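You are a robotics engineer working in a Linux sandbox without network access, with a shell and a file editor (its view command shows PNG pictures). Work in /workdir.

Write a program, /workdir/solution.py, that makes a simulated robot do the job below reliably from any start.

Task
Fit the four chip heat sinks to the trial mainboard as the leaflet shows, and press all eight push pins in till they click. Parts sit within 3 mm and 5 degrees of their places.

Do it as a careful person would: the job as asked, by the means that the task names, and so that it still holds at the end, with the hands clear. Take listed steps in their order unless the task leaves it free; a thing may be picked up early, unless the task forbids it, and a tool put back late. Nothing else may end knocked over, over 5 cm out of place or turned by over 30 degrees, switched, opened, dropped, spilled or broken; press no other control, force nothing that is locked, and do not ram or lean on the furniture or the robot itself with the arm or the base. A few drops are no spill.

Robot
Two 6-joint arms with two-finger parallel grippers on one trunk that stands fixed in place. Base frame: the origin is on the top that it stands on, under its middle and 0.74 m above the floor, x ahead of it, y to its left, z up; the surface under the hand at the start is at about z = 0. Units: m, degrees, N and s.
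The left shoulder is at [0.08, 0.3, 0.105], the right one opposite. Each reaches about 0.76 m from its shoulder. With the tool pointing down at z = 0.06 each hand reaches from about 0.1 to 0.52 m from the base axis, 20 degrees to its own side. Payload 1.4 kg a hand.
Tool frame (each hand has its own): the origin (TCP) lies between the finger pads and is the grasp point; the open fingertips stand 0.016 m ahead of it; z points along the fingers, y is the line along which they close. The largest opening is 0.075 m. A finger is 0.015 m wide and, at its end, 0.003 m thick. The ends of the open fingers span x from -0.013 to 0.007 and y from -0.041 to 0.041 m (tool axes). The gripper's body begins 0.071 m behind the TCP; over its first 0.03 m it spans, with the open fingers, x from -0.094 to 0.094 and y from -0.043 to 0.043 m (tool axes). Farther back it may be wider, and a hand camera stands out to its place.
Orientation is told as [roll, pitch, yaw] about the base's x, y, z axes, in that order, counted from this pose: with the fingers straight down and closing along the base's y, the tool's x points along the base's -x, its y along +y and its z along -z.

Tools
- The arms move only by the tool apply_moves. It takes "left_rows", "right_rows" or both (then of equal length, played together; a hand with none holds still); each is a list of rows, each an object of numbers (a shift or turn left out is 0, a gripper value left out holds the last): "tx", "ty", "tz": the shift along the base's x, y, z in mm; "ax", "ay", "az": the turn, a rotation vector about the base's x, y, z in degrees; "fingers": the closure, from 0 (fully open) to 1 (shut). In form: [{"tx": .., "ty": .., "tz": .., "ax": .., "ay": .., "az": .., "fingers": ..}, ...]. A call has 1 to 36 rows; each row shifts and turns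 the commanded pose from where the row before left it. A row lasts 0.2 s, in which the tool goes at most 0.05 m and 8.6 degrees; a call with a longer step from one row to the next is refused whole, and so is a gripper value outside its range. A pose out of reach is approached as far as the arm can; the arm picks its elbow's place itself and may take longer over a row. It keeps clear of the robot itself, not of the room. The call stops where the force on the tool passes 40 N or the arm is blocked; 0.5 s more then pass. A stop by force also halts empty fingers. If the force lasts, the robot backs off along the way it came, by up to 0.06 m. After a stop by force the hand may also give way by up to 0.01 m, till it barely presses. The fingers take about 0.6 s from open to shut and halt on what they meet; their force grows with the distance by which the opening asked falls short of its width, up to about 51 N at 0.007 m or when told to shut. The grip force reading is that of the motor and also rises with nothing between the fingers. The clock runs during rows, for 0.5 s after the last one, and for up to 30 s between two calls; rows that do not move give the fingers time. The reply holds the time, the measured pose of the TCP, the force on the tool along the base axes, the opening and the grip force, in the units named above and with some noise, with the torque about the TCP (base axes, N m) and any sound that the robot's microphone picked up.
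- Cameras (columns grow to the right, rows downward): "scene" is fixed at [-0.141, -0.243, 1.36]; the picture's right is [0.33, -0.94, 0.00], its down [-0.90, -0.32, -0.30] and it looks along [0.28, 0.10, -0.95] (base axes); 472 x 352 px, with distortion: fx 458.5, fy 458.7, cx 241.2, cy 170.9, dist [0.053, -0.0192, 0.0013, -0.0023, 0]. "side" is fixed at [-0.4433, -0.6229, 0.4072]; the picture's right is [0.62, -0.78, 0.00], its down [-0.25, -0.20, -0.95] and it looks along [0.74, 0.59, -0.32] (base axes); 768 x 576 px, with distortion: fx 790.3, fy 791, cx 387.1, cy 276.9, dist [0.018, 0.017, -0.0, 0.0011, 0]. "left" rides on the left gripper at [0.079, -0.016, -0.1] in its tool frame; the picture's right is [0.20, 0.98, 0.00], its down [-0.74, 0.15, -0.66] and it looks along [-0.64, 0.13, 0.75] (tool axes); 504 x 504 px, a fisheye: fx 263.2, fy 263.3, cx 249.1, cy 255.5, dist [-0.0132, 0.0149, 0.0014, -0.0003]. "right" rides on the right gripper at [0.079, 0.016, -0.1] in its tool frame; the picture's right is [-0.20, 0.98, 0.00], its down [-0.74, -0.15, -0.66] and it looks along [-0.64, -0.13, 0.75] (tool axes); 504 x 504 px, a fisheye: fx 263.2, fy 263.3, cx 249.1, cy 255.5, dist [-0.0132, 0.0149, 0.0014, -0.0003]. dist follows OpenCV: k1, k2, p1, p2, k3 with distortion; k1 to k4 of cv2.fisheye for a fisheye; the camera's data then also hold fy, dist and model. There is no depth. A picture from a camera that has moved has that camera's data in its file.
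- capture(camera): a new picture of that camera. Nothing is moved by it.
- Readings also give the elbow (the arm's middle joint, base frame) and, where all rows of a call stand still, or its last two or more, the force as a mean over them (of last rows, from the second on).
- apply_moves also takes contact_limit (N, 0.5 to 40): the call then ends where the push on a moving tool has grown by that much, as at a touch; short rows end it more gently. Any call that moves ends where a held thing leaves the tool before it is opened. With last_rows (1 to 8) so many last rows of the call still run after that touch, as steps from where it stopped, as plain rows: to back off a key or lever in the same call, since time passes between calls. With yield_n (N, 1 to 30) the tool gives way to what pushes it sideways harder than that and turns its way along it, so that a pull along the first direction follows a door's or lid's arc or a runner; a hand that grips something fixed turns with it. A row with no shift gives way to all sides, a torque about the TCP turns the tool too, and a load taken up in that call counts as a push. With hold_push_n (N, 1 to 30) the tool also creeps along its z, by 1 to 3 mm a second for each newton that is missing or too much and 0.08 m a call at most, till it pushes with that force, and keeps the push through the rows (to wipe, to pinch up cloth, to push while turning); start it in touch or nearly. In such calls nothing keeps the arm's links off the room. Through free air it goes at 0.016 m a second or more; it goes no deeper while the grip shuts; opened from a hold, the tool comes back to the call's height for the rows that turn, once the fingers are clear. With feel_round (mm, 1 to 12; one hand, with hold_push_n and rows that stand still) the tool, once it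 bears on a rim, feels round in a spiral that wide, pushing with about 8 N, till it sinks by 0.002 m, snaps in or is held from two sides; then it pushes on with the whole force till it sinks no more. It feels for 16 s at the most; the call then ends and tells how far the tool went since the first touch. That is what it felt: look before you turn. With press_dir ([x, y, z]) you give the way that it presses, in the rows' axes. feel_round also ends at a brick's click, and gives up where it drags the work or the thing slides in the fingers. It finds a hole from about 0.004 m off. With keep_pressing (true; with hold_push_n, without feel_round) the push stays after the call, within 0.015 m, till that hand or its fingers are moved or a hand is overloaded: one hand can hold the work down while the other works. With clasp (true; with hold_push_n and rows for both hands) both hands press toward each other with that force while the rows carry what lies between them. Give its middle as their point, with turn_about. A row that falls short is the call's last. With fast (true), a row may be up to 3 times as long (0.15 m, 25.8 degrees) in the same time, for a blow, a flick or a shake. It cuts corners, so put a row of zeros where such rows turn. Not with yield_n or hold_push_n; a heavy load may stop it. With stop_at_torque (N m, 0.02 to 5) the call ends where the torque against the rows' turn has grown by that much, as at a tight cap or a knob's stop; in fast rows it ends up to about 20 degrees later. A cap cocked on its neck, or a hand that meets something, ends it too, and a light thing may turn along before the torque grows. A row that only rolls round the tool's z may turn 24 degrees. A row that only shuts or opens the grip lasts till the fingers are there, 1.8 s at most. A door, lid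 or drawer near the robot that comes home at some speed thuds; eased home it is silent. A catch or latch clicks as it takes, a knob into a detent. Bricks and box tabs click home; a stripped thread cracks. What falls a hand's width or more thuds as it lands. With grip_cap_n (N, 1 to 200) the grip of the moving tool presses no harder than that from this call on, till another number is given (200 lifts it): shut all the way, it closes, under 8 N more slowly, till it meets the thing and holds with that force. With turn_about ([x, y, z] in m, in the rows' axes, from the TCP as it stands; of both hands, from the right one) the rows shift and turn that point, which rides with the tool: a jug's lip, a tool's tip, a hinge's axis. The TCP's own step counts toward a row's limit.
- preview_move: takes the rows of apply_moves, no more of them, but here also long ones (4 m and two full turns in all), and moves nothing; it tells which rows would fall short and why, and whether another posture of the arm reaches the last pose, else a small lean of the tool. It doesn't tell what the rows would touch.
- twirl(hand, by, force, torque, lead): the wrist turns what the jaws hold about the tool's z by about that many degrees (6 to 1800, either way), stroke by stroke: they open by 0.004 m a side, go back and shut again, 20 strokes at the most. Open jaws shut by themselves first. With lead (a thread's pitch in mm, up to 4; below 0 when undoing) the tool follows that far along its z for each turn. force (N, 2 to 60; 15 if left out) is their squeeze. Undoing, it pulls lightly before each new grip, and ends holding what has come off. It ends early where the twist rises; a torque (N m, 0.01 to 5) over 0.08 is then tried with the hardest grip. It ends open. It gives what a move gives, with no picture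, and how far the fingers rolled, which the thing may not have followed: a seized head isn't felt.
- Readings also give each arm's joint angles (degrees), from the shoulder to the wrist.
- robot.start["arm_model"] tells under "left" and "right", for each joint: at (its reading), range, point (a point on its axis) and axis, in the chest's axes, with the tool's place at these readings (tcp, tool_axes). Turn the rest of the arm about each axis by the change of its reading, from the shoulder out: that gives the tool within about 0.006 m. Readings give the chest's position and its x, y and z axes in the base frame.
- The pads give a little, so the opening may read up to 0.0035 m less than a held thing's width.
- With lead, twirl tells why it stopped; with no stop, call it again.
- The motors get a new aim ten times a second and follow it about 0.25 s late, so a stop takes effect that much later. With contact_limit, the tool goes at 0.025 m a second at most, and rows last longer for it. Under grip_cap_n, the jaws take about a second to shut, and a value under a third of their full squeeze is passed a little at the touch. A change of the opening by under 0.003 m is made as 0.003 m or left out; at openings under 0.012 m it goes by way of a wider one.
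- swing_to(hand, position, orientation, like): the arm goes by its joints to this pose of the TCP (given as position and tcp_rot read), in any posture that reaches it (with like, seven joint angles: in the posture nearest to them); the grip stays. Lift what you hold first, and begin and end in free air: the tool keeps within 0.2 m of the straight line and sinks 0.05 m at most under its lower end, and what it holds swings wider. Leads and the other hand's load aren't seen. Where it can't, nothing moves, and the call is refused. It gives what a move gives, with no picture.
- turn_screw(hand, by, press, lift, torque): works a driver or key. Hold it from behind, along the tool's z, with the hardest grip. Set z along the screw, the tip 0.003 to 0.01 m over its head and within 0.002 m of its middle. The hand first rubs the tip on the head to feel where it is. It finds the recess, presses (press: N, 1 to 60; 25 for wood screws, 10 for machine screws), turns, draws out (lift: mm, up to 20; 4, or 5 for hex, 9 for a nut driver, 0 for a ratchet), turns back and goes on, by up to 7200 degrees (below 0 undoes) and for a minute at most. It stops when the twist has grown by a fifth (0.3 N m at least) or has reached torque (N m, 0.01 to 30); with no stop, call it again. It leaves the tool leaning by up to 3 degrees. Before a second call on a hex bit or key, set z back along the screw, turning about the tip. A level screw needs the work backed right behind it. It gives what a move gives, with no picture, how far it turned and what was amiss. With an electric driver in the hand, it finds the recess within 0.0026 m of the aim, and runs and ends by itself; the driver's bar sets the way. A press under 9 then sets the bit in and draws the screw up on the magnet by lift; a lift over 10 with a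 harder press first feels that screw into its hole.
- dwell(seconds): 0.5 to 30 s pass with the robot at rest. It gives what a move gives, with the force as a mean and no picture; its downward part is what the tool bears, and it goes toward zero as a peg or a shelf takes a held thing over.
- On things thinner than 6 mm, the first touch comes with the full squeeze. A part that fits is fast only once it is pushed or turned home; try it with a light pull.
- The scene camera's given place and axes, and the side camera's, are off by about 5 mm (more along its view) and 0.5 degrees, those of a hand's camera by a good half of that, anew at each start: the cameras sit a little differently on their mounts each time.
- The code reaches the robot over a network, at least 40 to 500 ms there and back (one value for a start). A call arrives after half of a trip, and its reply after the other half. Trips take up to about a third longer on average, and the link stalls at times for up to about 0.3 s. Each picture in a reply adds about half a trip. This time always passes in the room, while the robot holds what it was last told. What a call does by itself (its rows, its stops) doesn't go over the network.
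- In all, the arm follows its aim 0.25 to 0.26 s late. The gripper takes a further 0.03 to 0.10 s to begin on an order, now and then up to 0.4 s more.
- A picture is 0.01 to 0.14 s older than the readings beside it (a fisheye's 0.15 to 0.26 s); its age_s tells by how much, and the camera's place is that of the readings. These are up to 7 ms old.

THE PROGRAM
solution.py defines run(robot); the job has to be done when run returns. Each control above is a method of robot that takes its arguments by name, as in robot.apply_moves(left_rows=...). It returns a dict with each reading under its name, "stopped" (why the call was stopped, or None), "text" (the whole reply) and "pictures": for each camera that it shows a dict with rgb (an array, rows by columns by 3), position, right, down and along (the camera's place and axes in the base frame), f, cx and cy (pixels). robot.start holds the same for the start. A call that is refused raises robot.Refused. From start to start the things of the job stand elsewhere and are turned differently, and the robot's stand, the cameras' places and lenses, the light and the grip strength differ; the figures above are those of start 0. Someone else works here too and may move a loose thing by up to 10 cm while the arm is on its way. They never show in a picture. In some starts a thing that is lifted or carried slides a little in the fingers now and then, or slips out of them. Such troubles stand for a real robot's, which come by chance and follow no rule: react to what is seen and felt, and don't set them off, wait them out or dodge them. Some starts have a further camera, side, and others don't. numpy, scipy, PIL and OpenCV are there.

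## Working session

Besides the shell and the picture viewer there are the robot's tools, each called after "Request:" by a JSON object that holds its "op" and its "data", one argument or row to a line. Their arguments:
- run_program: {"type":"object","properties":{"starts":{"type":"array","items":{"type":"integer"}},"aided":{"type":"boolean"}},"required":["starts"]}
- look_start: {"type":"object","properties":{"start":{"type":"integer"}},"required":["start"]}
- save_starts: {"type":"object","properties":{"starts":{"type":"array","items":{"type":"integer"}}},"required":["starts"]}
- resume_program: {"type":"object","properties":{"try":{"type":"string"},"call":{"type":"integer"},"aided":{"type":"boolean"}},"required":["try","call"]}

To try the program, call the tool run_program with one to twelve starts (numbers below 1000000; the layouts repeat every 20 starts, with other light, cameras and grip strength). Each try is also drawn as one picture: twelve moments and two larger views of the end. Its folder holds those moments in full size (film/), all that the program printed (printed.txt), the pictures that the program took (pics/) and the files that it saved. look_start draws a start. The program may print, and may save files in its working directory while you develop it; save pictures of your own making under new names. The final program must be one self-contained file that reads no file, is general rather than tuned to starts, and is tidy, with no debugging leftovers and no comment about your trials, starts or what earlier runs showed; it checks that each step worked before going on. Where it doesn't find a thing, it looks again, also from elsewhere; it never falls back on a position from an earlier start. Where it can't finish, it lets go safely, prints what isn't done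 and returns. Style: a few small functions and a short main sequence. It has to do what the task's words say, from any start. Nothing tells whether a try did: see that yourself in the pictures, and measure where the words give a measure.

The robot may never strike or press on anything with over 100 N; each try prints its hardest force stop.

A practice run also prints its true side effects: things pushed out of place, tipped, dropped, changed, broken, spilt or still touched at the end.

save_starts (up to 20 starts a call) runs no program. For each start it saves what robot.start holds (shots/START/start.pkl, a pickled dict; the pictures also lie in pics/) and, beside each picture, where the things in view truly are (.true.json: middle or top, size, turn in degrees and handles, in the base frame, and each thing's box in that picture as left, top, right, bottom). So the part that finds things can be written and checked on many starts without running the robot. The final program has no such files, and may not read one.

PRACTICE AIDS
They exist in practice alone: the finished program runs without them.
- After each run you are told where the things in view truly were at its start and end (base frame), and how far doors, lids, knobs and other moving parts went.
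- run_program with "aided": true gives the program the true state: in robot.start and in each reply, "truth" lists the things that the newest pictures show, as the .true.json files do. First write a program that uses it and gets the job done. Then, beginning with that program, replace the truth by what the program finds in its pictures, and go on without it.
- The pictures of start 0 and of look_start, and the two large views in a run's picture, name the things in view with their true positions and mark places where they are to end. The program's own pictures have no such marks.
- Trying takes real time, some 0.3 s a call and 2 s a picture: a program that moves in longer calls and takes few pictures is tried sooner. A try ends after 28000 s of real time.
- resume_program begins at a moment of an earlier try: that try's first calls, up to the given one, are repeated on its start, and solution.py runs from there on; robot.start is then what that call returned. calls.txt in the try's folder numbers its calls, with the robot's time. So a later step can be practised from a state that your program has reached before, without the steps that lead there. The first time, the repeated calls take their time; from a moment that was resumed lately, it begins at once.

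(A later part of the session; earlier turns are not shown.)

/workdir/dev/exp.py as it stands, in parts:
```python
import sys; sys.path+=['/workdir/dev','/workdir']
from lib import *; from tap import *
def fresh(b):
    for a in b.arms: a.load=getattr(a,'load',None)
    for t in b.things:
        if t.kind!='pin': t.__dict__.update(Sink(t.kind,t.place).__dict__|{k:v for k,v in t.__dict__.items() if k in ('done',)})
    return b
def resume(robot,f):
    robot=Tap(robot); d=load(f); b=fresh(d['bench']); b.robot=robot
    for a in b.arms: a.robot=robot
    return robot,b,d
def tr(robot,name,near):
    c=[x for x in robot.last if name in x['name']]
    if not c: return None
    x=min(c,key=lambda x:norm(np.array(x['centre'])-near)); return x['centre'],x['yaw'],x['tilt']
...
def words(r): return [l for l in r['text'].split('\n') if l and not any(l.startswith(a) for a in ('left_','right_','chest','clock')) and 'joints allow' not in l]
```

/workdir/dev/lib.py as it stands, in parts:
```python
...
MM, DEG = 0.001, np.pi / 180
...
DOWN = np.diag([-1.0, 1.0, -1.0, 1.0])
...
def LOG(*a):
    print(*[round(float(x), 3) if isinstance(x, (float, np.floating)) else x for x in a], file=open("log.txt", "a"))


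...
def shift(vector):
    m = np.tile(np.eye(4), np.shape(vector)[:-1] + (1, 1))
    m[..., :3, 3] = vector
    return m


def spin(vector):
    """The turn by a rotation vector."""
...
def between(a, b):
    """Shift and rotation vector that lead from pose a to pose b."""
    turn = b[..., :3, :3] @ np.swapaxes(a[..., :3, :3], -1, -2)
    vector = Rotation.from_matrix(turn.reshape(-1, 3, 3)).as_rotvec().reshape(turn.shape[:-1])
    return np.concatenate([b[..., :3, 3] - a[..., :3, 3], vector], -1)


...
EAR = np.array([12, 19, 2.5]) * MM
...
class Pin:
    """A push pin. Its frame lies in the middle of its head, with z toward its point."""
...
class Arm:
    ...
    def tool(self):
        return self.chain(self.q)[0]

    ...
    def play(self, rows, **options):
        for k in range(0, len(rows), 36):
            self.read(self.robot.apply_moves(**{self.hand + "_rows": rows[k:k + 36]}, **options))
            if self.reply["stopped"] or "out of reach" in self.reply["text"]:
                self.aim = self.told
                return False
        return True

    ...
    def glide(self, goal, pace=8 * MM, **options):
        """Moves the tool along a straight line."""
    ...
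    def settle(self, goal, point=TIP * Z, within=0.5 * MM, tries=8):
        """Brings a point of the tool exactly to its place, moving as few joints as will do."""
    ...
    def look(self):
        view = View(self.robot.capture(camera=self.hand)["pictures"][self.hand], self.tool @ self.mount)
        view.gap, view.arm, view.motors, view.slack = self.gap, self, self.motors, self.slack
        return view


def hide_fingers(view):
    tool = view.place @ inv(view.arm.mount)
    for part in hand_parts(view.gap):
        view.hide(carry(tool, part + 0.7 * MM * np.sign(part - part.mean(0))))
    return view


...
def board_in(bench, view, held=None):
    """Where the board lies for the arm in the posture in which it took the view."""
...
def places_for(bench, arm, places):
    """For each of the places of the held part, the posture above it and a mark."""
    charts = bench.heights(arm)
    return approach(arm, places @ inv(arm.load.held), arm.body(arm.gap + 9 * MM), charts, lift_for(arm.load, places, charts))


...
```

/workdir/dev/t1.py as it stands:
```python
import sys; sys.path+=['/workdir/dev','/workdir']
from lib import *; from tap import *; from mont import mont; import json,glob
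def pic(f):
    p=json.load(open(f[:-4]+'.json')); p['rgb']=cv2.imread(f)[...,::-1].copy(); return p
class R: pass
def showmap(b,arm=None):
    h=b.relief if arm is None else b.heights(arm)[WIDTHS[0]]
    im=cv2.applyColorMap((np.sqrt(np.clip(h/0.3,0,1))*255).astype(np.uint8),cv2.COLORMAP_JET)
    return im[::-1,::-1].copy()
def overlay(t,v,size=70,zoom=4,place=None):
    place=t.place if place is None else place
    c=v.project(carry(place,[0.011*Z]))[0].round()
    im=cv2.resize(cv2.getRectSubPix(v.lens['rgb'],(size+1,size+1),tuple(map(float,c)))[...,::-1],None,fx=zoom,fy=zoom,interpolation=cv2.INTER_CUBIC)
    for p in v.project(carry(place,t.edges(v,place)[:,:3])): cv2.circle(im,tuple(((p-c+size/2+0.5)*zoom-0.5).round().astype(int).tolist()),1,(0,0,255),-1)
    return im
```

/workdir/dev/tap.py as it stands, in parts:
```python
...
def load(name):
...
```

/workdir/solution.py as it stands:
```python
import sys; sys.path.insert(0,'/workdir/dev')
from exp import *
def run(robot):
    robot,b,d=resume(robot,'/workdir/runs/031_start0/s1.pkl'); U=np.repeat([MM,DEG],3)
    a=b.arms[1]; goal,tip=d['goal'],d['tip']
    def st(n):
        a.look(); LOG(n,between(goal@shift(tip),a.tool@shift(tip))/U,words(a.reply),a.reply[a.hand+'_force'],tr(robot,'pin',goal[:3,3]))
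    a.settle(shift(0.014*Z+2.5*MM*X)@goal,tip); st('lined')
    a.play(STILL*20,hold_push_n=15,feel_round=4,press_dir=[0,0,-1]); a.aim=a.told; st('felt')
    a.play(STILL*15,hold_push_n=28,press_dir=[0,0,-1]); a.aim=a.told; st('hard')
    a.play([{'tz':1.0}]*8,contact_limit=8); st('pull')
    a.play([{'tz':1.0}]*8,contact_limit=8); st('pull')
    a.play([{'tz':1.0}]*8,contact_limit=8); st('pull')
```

```bash
cd /workdir && tail -16 runs/032_start0/calls.txt | cut -c1-200; sed -n '244,248p' runs/031_start0/calls.txt | cut -c1-200; cut -c1-330 runs/032_start0/tap.txt
```

```text
244 514.9 s apply_moves
245 516.2 s apply_moves
246 517.7 s apply_moves
247 519.0 s apply_moves
248 520.3 s apply_moves
249 520.5 s capture
250 538.3 s apply_moves
251 538.5 s capture
252 542.3 s apply_moves
253 542.5 s capture
254 544.9 s apply_moves
255 545.0 s capture
256 547.5 s apply_moves
257 547.6 s capture
258 550.0 s apply_moves
259 550.2 s capture
244 514.9 s apply_moves
245 516.2 s apply_moves
246 529.2 s apply_moves
247 529.4 s capture
248 530.8 s apply_moves
1 apply_moves {'right_rows': 3} None [0.3159, -0.0548, 0.0601] [-1.2, 0.7, 1.0] 0.0085 51.3 []
2 apply_moves {'right_rows': 3} None [0.3164, -0.0548, 0.0601] [0.1, -0.1, -1.0] 0.0085 50.7 []
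3 apply_moves {'right_rows': 3} None [0.3158, -0.054, 0.0603] [2.1, 0.9, -0.4] 0.0085 51.3 []
4 capture {'camera': 'right'} None None None None None 
5 apply_moves {'right_rows': 20, 'hold_push_n': 15, 'feel_round': 4, 'press_dir': [0, 0, -1]} None [0.3167, -0.0532, 0.0574] [0.1, -0.9, 9.6] 0.0085 50.8 ['the right tool went since the first touch: [0.0004, 0.0003, -0.0001]']
6 capture {'camera': 'right'} None None None None None 
7 apply_moves {'right_rows': 15, 'hold_push_n': 28, 'press_dir': [0, 0, -1]} None [0.3172, -0.029, 0.0323] [-4.4, -2.6, 25.5] 0.0087 50.9 []
8 capture {'camera': 'right'} None None None None None 
9 apply_moves {'right_rows': 8, 'contact_limit': 8} None [0.3172, -0.0293, 0.0331] [-5.3, -0.6, 19.9] 0.0087 50.6 []
10 capture {'camera': 'right'} None None None None None 
11 apply_moves {'right_rows': 8, 'contact_limit': 8} None [0.3173, -0.0294, 0.0336] [-5.1, 0.4, 14.8] 0.0087 51.2 []
12 capture {'camera': 'right'} None None None None None 
13 apply_moves {'right_rows': 8, 'contact_limit': 8} None [0.3172, -0.0295, 0.0341] [-5.7, -0.1, 9.7] 0.0087 51.7 []
14 capture {'camera': 'right'} None None None None None 
```

```bash
cd /workdir && sed -i 's/0.014\*Z+2.5\*MM\*X/0.014*Z/' solution.py && cat >> solution.py <<'E'
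    for k in range(3): a.play([{'tz':1.0}]*8,contact_limit=8); st('pull')
E
```

```text
(no output)
```

Request:
{"op": "resume_program", "data": {
  "try": "031_start0",
  "call": 245,
  "aided": true
}}

```text
start 0: the program ran to its end; ended at 553 s after 18 calls; force stops 0; side effects: pp pin6 is still touched; picture: runs/033_start0/film.png
truly, at the start (base frame, m): chip heat sink middle [0.396, 0.153, 0.013], turned 8.0 degrees; chip heat sink middle [0.203, 0.183, 0.009], turned -162.0 degrees; chip heat sink middle [0.372, 0.257, 0.012], turned -73.0 degrees; chip heat sink middle [0.184, 0.016, 0.008], turned 129.0 degrees; push pin middle [0.3, -0.411, 0.004], turned 80.0 degrees; push pin middle [0.268, -0.121, 0.011], turned -170.0 degrees; push pin middle [0.173, -0.417, 0.004], turned 114.0 degrees; push pin middle [0.219, -0.079, 0.004], turned -164.0 degrees; push pin middle [0.452, -0.029, 0.011], turned -84.0 degrees; push pin middle [0.479, -0.202, 0.004], turned -40.0 degrees; push pin middle [0.272, -0.221, 0.004], turned -63.0 degrees; push pin middle [0.157, -0.091, 0.004], turned -47.0 degrees; carton middle [0.48, 0.475, 0.045], turned 0.0 degrees; carton middle [0.48, -0.555, 0.045], turned 0.0 degrees; trial mainboard leaflet middle [0.607, 0.068, 0.133], turned -95.0 degrees; carton middle [0.48, 0.705, 0.045], turned 0.0 degrees
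truly, at the end (base frame, m): chip heat sink middle [0.4, 0.008, 0.026], turned -90.0 degrees; chip heat sink middle [0.402, -0.114, 0.025], turned -90.0 degrees; chip heat sink middle [0.318, 0.014, 0.025], turned -90.0 degrees; chip heat sink middle [0.32, -0.104, 0.021], turned 90.0 degrees; push pin middle [0.3, -0.411, 0.004], turned 80.0 degrees; push pin middle [0.268, -0.121, 0.011], turned -170.0 degrees; push pin middle [0.173, -0.417, 0.004], turned 114.0 degrees; push pin middle [0.219, -0.079, 0.004], turned -164.0 degrees; push pin middle [0.452, -0.029, 0.011], turned -84.0 degrees; push pin middle [0.479, -0.202, 0.004], turned -40.0 degrees; push pin middle [0.32, -0.062, 0.021], turned -105.0 degrees; push pin middle [0.157, -0.091, 0.004], turned -47.0 degrees; trial mainboard leaflet middle [0.607, 0.068, 0.133], turned -95.0 degrees; carton middle [0.48, 0.475, 0.045], turned 0.0 degrees; carton middle [0.48, 0.705, 0.045], turned 0.0 degrees; fin pack middle [0.285, 0.925, 0.01], turned -90.0 degrees
```

```bash
cd /workdir && cat runs/033_start0/log.txt
```

```text
lined [-0.22 -0.   13.66 -0.31  0.35 -0.08] [] [0.9, 1.8, -0.2] ([0.32, -0.061, 0.033], -105.0, 3)
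felt [0.   0.23 0.9  0.56 1.47 0.17] ['the right tool went since the first touch: [0.001, -0.0005, -0.0057]', 'heard: snap', 'stopped in row 20 (right hand): it sank and bears again, or is held from two sides; the commanded pose is now the measured one'] [0.0, 0.4, 1.1] ([0.32, -0.061, 0.021], -104.0, 4)
hard [-0.92  0.92 -5.04  2.11  0.72 -0.1 ] [] [-4.7, -6.2, 26.2] ([0.32, -0.062, 0.021], -105.0, 2)
pull [-0.5   1.3  -3.07  2.33  0.47 -0.11] [] [-5.7, -6.8, 22.9] ([0.32, -0.062, 0.021], -105.0, 2)
pull [-0.56  1.12 -2.01  2.25  0.58 -0.14] [] [-6.0, -5.6, 17.5] ([0.32, -0.062, 0.021], -105.0, 2)
pull [-0.66  1.1  -1.47  2.18  0.69 -0.2 ] [] [-3.9, -4.7, 13.5] ([0.32, -0.062, 0.021], -105.0, 2)
pull [-0.62  1.14 -0.91  1.96  0.94 -0.21] [] [-3.3, -4.4, 8.7] ([0.32, -0.062, 0.021], -105.0, 3)
pull [-0.7   1.08 -0.15  1.77  1.17 -0.22] [] [-3.6, -3.6, 3.2] ([0.32, -0.062, 0.021], -105.0, 3)
pull [-0.72  1.03  0.46  1.5   1.47 -0.18] [] [-2.8, -3.0, -0.5] ([0.32, -0.062, 0.021], -105.0, 3)
```

```bash
cd /workdir && grep -n "grip_cap_n': 2}" runs/031_start0/tap.txt | cut -c1-40; awk 'NR>=13 && NR<=28' runs/031_start0/tap.txt | cut -c1-210; echo; awk 'NR>=110 && NR<=134' runs/031_start0/tap.txt | cut -c1-260
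```

```text
15:15 apply_moves {'right_rows': 2, 'gri
65:65 apply_moves {'left_rows': 2, 'grip
112:112 apply_moves {'right_rows': 2, 'g
13 apply_moves {'left_rows': 20} None [0.3113, 0.0858, 0.1815] [-0.9, 1.5, -0.5] 0.0601 0.1 []
14 apply_moves {'left_rows': 13} None [0.2936, 0.0307, 0.1276] [1.2, -0.5, 2.1] 0.0601 0.1 []
15 apply_moves {'right_rows': 2, 'grip_cap_n': 2} None [0.2488, 0.0241, 0.1488] [0.1, -0.7, -0.6] 0.0095 5.5 []
16 apply_moves {'left_rows': 3, 'contact_limit': 30} None [0.2996, 0.0363, 0.1196] [-0.3, -1.0, 2.5] 0.0601 0.7 []
17 apply_moves {'left_rows': 3, 'contact_limit': 30} None [0.3032, 0.0404, 0.1168] [-0.6, -0.9, 1.6] 0.0601 0.2 []
18 apply_moves {'left_rows': 3, 'contact_limit': 30} None [0.3028, 0.0431, 0.1139] [1.9, -2.8, 0.1] 0.0603 0.4 []
19 apply_moves {'left_rows': 3, 'contact_limit': 30} None [0.3027, 0.0456, 0.1113] [1.5, -1.9, 1.7] 0.0601 0.5 []
20 apply_moves {'left_rows': 3, 'contact_limit': 30} None [0.2999, 0.0496, 0.1075] [3.4, -2.3, 2.2] 0.0601 0.5 []
21 apply_moves {'left_rows': 3, 'contact_limit': 30} None [0.2976, 0.0517, 0.1062] [3.6, -2.6, 1.6] 0.0601 0.4 []
22 apply_moves {'left_rows': 3, 'contact_limit': 30} None [0.2941, 0.0549, 0.1039] [3.9, -2.0, 0.1] 0.0601 0.5 []
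23 apply_moves {'left_rows': 4} None [0.2975, 0.0461, 0.1099] [-3.2, 0.6, -0.9] 0.0601 0.1 []
24 apply_moves {'right_rows': 2, 'grip_cap_n': 200} None [0.2471, 0.0248, 0.1484] [0.1, 0.6, 0.6] 0.0085 51.0 []
25 apply_moves {'left_rows': 12} None [0.3176, 0.101, 0.165] [-3.4, 0.3, -1.5] 0.0601 0.1 []
26 apply_moves {'left_rows': 19} None [0.1379, 0.5795, 0.1997] [0.1, -0.1, -1.3] 0.0601 0.1 []
27 apply_moves {'right_rows': 11} None [0.2126, 0.0235, 0.1323] [0.5, -2.4, -0.4] 0.0085 51.0 []
28 capture {'camera': 'right'} None None None None None 

110 apply_moves {'left_rows': 20} None [0.3134, 0.0814, 0.1593] [-2.5, 1.4, -1.3] 0.06 0.1 []
111 apply_moves {'left_rows': 11} None [0.2976, 0.0286, 0.1054] [1.0, 2.1, 2.1] 0.0598 0.2 []
112 apply_moves {'right_rows': 2, 'grip_cap_n': 2} None [0.2498, 0.0211, 0.1453] [-0.9, -0.5, 0.6] 0.0093 5.5 []
113 apply_moves {'left_rows': 3, 'contact_limit': 30} None [0.3052, 0.0334, 0.0967] [-2.6, 0.0, 0.6] 0.06 0.1 []
114 apply_moves {'left_rows': 3, 'contact_limit': 30} None [0.3046, 0.0359, 0.1031] [0.6, -0.4, 0.3] 0.06 0.1 []
115 apply_moves {'left_rows': 3, 'contact_limit': 30} None [0.3051, 0.0382, 0.1049] [0.3, -0.7, -1.9] 0.06 0.0 []
116 apply_moves {'left_rows': 3, 'contact_limit': 30} None [0.306, 0.0408, 0.108] [3.3, -1.8, 1.2] 0.06 0.0 []
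117 apply_moves {'left_rows': 3, 'contact_limit': 30} None [0.3012, 0.0451, 0.1062] [2.5, -1.0, -0.2] 0.06 0.2 []
118 apply_moves {'left_rows': 3, 'contact_limit': 30} None [0.2974, 0.0485, 0.1041] [3.2, 0.1, 1.3] 0.06 0.1 []
119 apply_moves {'left_rows': 4} None [0.3016, 0.0368, 0.0876] [-4.1, 1.7, 0.2] 0.06 0.0 []
120 apply_moves {'right_rows': 2, 'grip_cap_n': 200} None [0.2511, 0.021, 0.1463] [-0.6, 0.3, 0.1] 0.0084 50.3 []
121 apply_moves {'left_rows': 15} None [0.3248, 0.0932, 0.1413] [-1.7, -0.4, -0.8] 0.06 0.0 []
122 apply_moves {'left_rows': 20} None [0.1384, 0.5765, 0.1818] [0.2, 1.7, 0.6] 0.06 0.1 []
123 apply_moves {'right_rows': 7} None [0.2561, 0.0269, 0.1538] [-1.3, -1.3, -2.4] 0.0084 50.8 []
124 capture {'camera': 'right'} None None None None None 
125 apply_moves {'right_rows': 31} stopped in row 20 (right hand): the force on the tool passed its limit at 44 N (the readings are from after the stop); the commanded pose is now the measured one [0.3289, -0.0411, 0.0971] [-0.5, -3.1, 5.3] 0.0084 50.7 ['stops
```

```bash
cd /workdir && cat > solution.py <<'E'
import sys; sys.path.insert(0,'/workdir/dev')
from exp import *
def run(robot):
    robot,b,d=resume(robot,'/workdir/runs/031_start0/s1.pkl'); U=np.repeat([MM,DEG],3)
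    a=b.arms[1]; goal,tip=d['goal'],d['tip']
    e=lambda: (between(goal@shift(tip),a.tool@shift(tip))/U)[:3]-[0,0,11.5]
    def st(n):
        a.look(); LOG(n,e(),words(a.reply),a.reply[a.hand+'_force'],tr(robot,'pin',goal[:3,3]))
    for off in [(0,0),(1,0),(2,0),(-1,0),(-2,0),(-3,0),(0,1),(0,2),(0,3),(0,-1),(0,-2),(0,-3),(0,0)]:
        g=shift(np.r_[off,11.5]*MM)@goal
        n=robot.n; a.settle(shift(2*MM*Z)@g,tip); e0=e(); n=robot.n-n
        a.settle(shift(-4*MM*Z)@g,tip,tries=1); e1=e(); f=a.reply[a.hand+'_force']
        v=hide_fingers(a.look()); B=board_in(b,v,a.load)
        LOG(off,n,e0,e1,f,tr(robot,'pin',goal[:3,3]))
        if off!=(0,0) or robot.n<30: a.glide(shift(4*MM*Z)@g)
    a.play([{'tz':-1.5}]*20,contact_limit=18); st('press')
    for k in range(2): a.play([{'tz':1.5}]*8,contact_limit=8); st('pull')
E
```

```text
(no output)
```

Request:
{"op": "resume_program", "data": {
  "try": "031_start0",
  "call": 245,
  "aided": true
}}

```text
start 0: the program ran to its end; ended at 637 s after 100 calls; force stops 0; side effects: pp pin6 is still touched; picture: runs/034_start0/film.png
truly, at the start (base frame, m): chip heat sink middle [0.396, 0.153, 0.013], turned 8.0 degrees; chip heat sink middle [0.203, 0.183, 0.009], turned -162.0 degrees; chip heat sink middle [0.372, 0.257, 0.012], turned -73.0 degrees; chip heat sink middle [0.184, 0.016, 0.008], turned 129.0 degrees; push pin middle [0.3, -0.411, 0.004], turned 80.0 degrees; push pin middle [0.268, -0.121, 0.011], turned -170.0 degrees; push pin middle [0.173, -0.417, 0.004], turned 114.0 degrees; push pin middle [0.219, -0.079, 0.004], turned -164.0 degrees; push pin middle [0.452, -0.029, 0.011], turned -84.0 degrees; push pin middle [0.479, -0.202, 0.004], turned -40.0 degrees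; push pin middle [0.272, -0.221, 0.004], turned -63.0 degrees; push pin middle [0.157, -0.091, 0.004], turned -47.0 degrees; carton middle [0.48, 0.475, 0.045], turned 0.0 degrees; carton middle [0.48, -0.555, 0.045], turned 0.0 degrees; trial mainboard leaflet middle [0.607, 0.068, 0.133], turned -95.0 degrees; carton middle [0.48, 0.705, 0.045], turned 0.0 degrees
truly, at the end (base frame, m): chip heat sink middle [0.4, 0.008, 0.026], turned -90.0 degrees; chip heat sink middle [0.402, -0.114, 0.025], turned -90.0 degrees; chip heat sink middle [0.318, 0.014, 0.025], turned -90.0 degrees; chip heat sink middle [0.32, -0.104, 0.021], turned 90.0 degrees; push pin middle [0.3, -0.411, 0.004], turned 80.0 degrees; push pin middle [0.268, -0.121, 0.011], turned -170.0 degrees; push pin middle [0.173, -0.417, 0.004], turned 114.0 degrees; push pin middle [0.219, -0.079, 0.004], turned -164.0 degrees; push pin middle [0.452, -0.029, 0.011], turned -84.0 degrees; push pin middle [0.479, -0.202, 0.004], turned -40.0 degrees; push pin middle [0.32, -0.061, 0.021], turned -105.0 degrees; push pin middle [0.157, -0.091, 0.004], turned -47.0 degrees; trial mainboard leaflet middle [0.607, 0.068, 0.133], turned -95.0 degrees; carton middle [0.48, 0.475, 0.045], turned 0.0 degrees; carton middle [0.48, 0.705, 0.045], turned 0.0 degrees; fin pack middle [0.285, 0.925, 0.01], turned -90.0 degrees
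```

```bash
cd /workdir && cat runs/034_start0/log.txt
```

```text
board 0.585 [-0.27  0.82 -0.08  0.12  0.01  0.05]
(0, 0) 0 [-0.38 -0.06  1.87] [ 0.01  0.03 -1.06] [-2.3, -0.7, 2.5] ([0.32, -0.061, 0.031], -105.0, 4)
board 0.574 [-0.3   0.7  -0.46  0.04  0.07 -0.02]
(1, 0) 8 [ 0.78 -0.17  2.59] [ 1.49  0.72 -0.21] [-1.7, -1.7, 2.1] ([0.321, -0.06, 0.032], -104.0, 3)
board 0.596 [-0.17  0.18 -0.62 -0.01  0.05  0.  ]
(2, 0) 3 [ 1.94 -0.06  2.45] [ 2.08  0.17 -0.47] [-3.4, -2.5, 1.7] ([0.322, -0.06, 0.032], -104.0, 3)
board 0.596 [-0.72  0.91 -0.28  0.07 -0.    0.04]
(-1, 0) 8 [-0.77  0.44  1.52] [-0.36  0.19 -1.58] [-2.3, -1.4, 1.3] ([0.32, -0.061, 0.03], -104.0, 4)
board 0.574 [-0.94  1.06 -0.32  0.1   0.08  0.07]
(-2, 0) 3 [-1.6  -0.05  2.13] [-0.7   0.34 -1.88] [-1.6, -2.5, 1.7] ([0.32, -0.061, 0.03], -105.0, 4)
board 0.574 [-0.3   0.67 -0.91 -0.01 -0.12  0.06]
(-3, 0) 2 [-2.95  0.05  2.24] [-2.99 -0.   -0.67] [-2.9, -2.6, 2.9] ([0.317, -0.061, 0.032], -104.0, 3)
board 0.562 [-0.66  0.83 -0.58  0.06  0.08  0.06]
(0, 1) 5 [-0.26  1.03  2.2 ] [-0.44  0.35 -2.62] [-2.6, -2.5, 1.5] ([0.32, -0.061, 0.03], -104.0, 4)
board 0.574 [-0.81  1.37 -0.3   0.14 -0.06  0.14]
(0, 2) 3 [0.08 1.59 2.14] [-0.54  0.96 -2.03] [-2.3, -1.8, 2.5] ([0.32, -0.061, 0.03], -105.0, 5)
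board 0.574 [-0.33  1.13 -1.06 -0.01 -0.09 -0.07]
(0, 3) 2 [0.19 2.6  1.81] [ 0.44  2.79 -0.76] [-2.6, -2.1, 3.5] ([0.321, -0.058, 0.032], -105.0, 4)
board 0.562 [ 0.11  0.25 -0.26 -0.11 -0.07 -0.08]
(0, -1) 7 [-0.39 -0.96  1.99] [ 0.28 -0.1  -2.14] [-2.5, -1.6, 3.1] ([0.32, -0.061, 0.03], -104.0, 4)
board 0.596 [ 0.08  0.25 -0.52  0.    0.04 -0.08]
(0, -2) 5 [ 0.03 -1.66  1.93] [-0.02 -1.74 -0.55] [-3.6, -1.3, 4.1] ([0.32, -0.063, 0.032], -104.0, 4)
board 0.64 [-0.25  0.6  -0.71 -0.01  0.09  0.03]
(0, -3) 7 [-0.15 -3.01  2.38] [-0.46 -3.31 -0.63] [-3.0, -2.0, 3.0] ([0.32, -0.064, 0.032], -104.0, 4)
board 0.585 [-0.17  0.57 -0.44 -0.03 -0.2   0.1 ]
(0, 0) 3 [-0.13 -0.12  1.72] [ 0.13  0.08 -2.13] [-2.1, -2.1, 1.9] ([0.32, -0.061, 0.03], -105.0, 4)
press [  0.24   0.14 -12.55] ['heard: snap'] [-0.5, -2.0, 17.3] ([0.32, -0.061, 0.021], -105.0, 3)
pull [  0.15   0.1  -12.07] [] [-2.5, -2.2, 7.1] ([0.32, -0.061, 0.021], -105.0, 3)
pull [ -0.02   0.02 -11.62] [] [-3.8, -2.3, -1.3] ([0.32, -0.061, 0.021], -105.0, 3)
```

```bash
cd /workdir && ls runs/034_start0/pics | head -5; python -c "
import cv2,glob,numpy as np
fs=sorted(glob.glob('runs/034_start0/pics/*_right.png'))[-16:]
a=[cv2.imread(fs[k]) for k in (0,2,5,8)]
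big=cv2.resize(a[0],None,fx=1.6,fy=1.6)
c=[cv2.resize(x[170:270,190:290],None,fx=4.03,fy=4.03,interpolation=cv2.INTER_CUBIC)[:403,:403] for x in a]
cv2.imwrite('tmp/a.png',np.hstack([big[:806,:806],np.vstack([np.hstack(c[:2]),np.hstack(c[2:])])]))
"
```

```text
294_right.json
294_right.png
305_right.json
305_right.png
311_right.json
```

View /workdir/tmp/a.png

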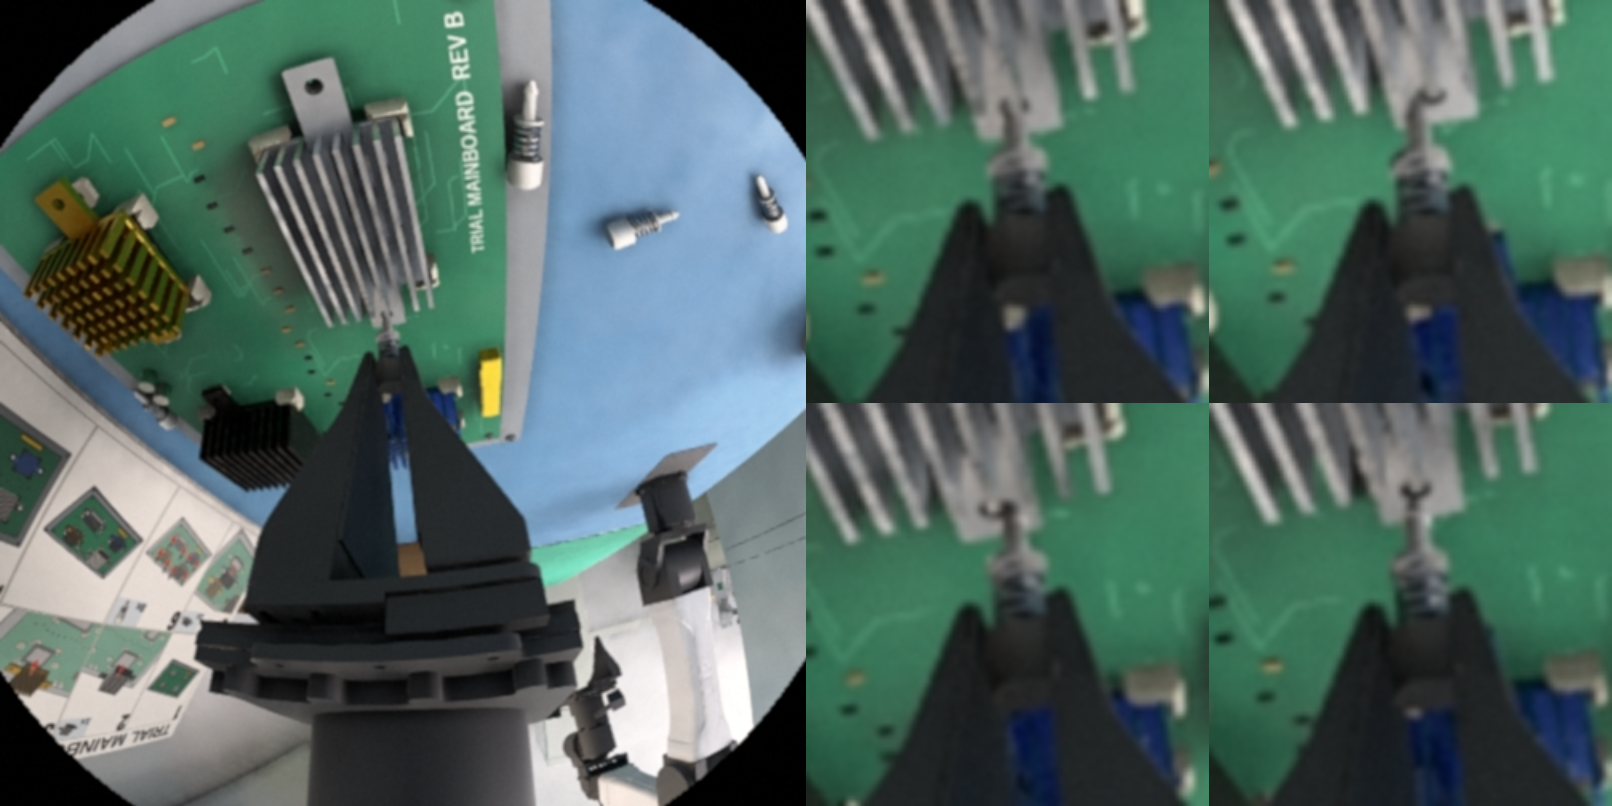

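```bash
cd /workdir && cat dev/t8.py; cat dev/t6.py | head -40; ls runs/018* runs/017* -d
```

```text
import sys; sys.path+=['/workdir/dev']
from t1 import *
for f in sys.argv[1:]:
    d=load(f); b=d['bench']
    for a in b.arms: a.load=None
    print(f,b.board[:2,3],np.arctan2(b.board[1,0],b.board[0,0])/DEG)
    for t in b.things:
        t0=time.process_time(); p=Planner(b,t); r=t.rest()
        s=' '.join('%s %5.1f #%3d'%(a.hand[0],p.marks(a,r).max(),p.marks(a,r).argmax()) for a in b.arms)
        if t.kind!='pin':
            m=p.move(r,[b.board@t.seat,b.board@t.seat@spin(np.pi*Z)]); s+=' | %.1f %s %s'%(m[0],m[1] and m[1].hand,m[2])
        print(' ',t.kind,r[:3,3]*1000,s,'%.2fs'%(time.process_time()-t0))
import sys; sys.path+=['/workdir/dev','/workdir']
from t1 import *
def fake(a):
    def follow(path,**k): a.last=np.vstack([a.q,path]); a.motors=path[-1]-a.bend(path[-1]); a.slack=np.zeros(6); return True
    a.follow=follow
bs=[]
for s in (3,):
    r=R(); r.start=pickle.load(open(f'shots/{s}/start.pkl','rb')); b=Bench(r)
    for f in sorted(glob.glob(f'runs/018_start{s}/pics/*_scene.png'))[-2:]:
        r.capture=lambda camera:{'pictures':{'scene':pic(f)}}; v=b.overview()
    b.board=find_board(v); b.draw_relief(); bs.append(b)
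bs+=[load(f'runs/018_start{s}/survey.pkl')['bench'] for s in (0,7)]
for b in bs:
    for a in b.arms: fake(a); a.motors=PARKED.copy()
    for a in b.arms:
        q,_=b.viewpoints(a,np.zeros((1,3))); t0=time.time(); bad=0; L=[]
        for k in range(24):
            try: q0=a.q; b.travel(a,PARKED if k%3==2 else q[k]); L.append(norm(np.diff(a.last,axis=0)).sum()/norm(q0-a.q))
            except Trouble as e: bad+=1
        a.motors=PARKED.copy(); print(len(q),'bad',bad,'s',round((time.time()-t0)/24,2),np.percentile(L,[50,90,100]))
mont([cv2.resize(showmap(b,b.arms[0]),None,fx=.4,fy=.4) for b in bs],2,'tmp/a.png')
runs/017_start0
runs/017_start10
runs/017_start12
runs/017_start17
runs/017_start3
runs/017_start6
runs/017_start7
runs/017_start8
runs/018_start0
runs/018_start3
runs/018_start7
```

```bash
cd /workdir && df -h . | tail -1; du -sh runs; cat dev/t1.py | head -30; cat > dev/t9.py <<'E'
import sys; sys.path+=['/workdir/dev']
from t1 import *
from exp import fresh
for f in sys.argv[1:]:
    b=fresh(load(f)['bench']); print(f,b.board[:2,3],np.arctan2(b.board[1,0],b.board[0,0])/DEG)
    b.things=[t for t in b.things if t.kind!='pin']; S=list(b.things)
    for t in S: t.place=b.board@t.seat
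    holes=[s.place@shift(h+EAR*Z+16*MM*Z)@DOWN for s in S for h in s.holes]
    for al,z,gap in ((10,9,13),(24,9,13),(24,7,13),(24,9,18),(35,9,13)):
        out=''
        for h in holes:
            b.things=S+[Pin(o) for o in holes if o is not h]
            for a in b.arms:
                p=Pin(); p.held=shift([-1*MM,0,z*MM])@spin(al*DEG*Y); a.load=p; a.gap=(gap-9)*MM
                m=places_for(b,a,h@spin(np.outer(np.arange(0,360,10)*DEG,Z)))[1]
                out+='%5.1f'%max(m.max(),-9)+('/' if a.side>0 else ' ')
        print(al,z,gap,out)
E
python dev/t9.py runs/018_start0/survey.pkl runs/018_start7/survey.pkl runs/017_start{6,8}/survey.pkl
```

```text
/dev/vda        252G  3.6G   78G   5% /
2.1G	runs
import sys; sys.path+=['/workdir/dev','/workdir']
from lib import *; from tap import *; from mont import mont; import json,glob
def pic(f):
    p=json.load(open(f[:-4]+'.json')); p['rgb']=cv2.imread(f)[...,::-1].copy(); return p
class R: pass
def showmap(b,arm=None):
    h=b.relief if arm is None else b.heights(arm)[WIDTHS[0]]
    im=cv2.applyColorMap((np.sqrt(np.clip(h/0.3,0,1))*255).astype(np.uint8),cv2.COLORMAP_JET)
    return im[::-1,::-1].copy()
def overlay(t,v,size=70,zoom=4,place=None):
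    place=t.place if place is None else place
    c=v.project(carry(place,[0.011*Z]))[0].round()
    im=cv2.resize(cv2.getRectSubPix(v.lens['rgb'],(size+1,size+1),tuple(map(float,c)))[...,::-1],None,fx=zoom,fy=zoom,interpolation=cv2.INTER_CUBIC)
    for p in v.project(carry(place,t.edges(v,place)[:,:3])): cv2.circle(im,tuple(((p-c+size/2+0.5)*zoom-0.5).round().astype(int).tolist()),1,(0,0,255),-1)
    return im
runs/018_start0/survey.pkl [ 0.36 -0.05] -0.17380076450386647
10 9 13   2.1/  3.3   2.8/  1.2  -9.0/  3.3  -9.0/  3.0   1.6/  3.3   2.6/ -0.7   3.3/  3.3  -9.0/  3.3 
24 9 13   0.4/  2.6   2.6/  0.4   2.6/  2.8  -9.0/  2.7   1.6/  2.6   2.6/  1.6   3.6/  3.3   3.3/  3.2 
24 7 13  -2.9/  2.6   2.6/ -2.9   2.5/  3.3  -9.0/  2.5  -0.9/  2.6   2.6/ -9.0   2.6/  3.3   3.3/  2.6 
24 9 18   0.4/  2.6   2.6/  0.4   2.6/  2.8  -9.0/  2.6   1.6/  2.6   2.6/  1.6   3.6/  3.3   3.3/  3.2 
35 9 13   2.6/  1.6   1.6/  2.6   3.1/  2.6   2.6/  3.1   2.6/  1.6   1.6/  1.6   3.3/  3.3   3.0/  3.3 
runs/018_start7/survey.pkl [0.31 0.1 ] -0.09414510905855514
10 9 13   3.3/ -9.0   2.6/ -9.0   3.1/  3.3   3.3/  1.6   2.6/ -9.0   2.6/  0.7   2.6/  3.3   3.3/  3.3 
24 9 13   2.2/ -9.0   2.6/  0.4   2.6/  3.3   2.8/  2.6   1.6/  1.6   1.6/  1.6   3.2/  3.3   3.3/  3.2 
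24 7 13   2.3/ -9.0   2.6/ -9.0   2.5/  3.3   3.3/  2.5   1.4/  2.6   2.6/ -0.1   2.6/  3.3   3.3/  2.6 
24 9 18   2.2/ -9.0   2.6/  0.4   2.6/  3.3   2.8/  2.6   0.7/  1.6   1.6/  1.6   3.2/  3.3   3.3/  3.2 
35 9 13   2.6/  1.6   1.6/  1.6   3.1/  3.3   2.6/  3.1   1.6/  1.6   1.6/  1.6   3.3/  3.0   3.0/  3.3 
runs/017_start6/survey.pkl [0.36 0.25] -0.2154274193565631
10 9 13 
24 9 13 
24 7 13 
24 9 18 
35 9 13 
runs/017_start8/survey.pkl [ 0.36 -0.05] -0.017039081373387135
10 9 13 
24 9 13 
24 7 13 
24 9 18 
35 9 13 
```

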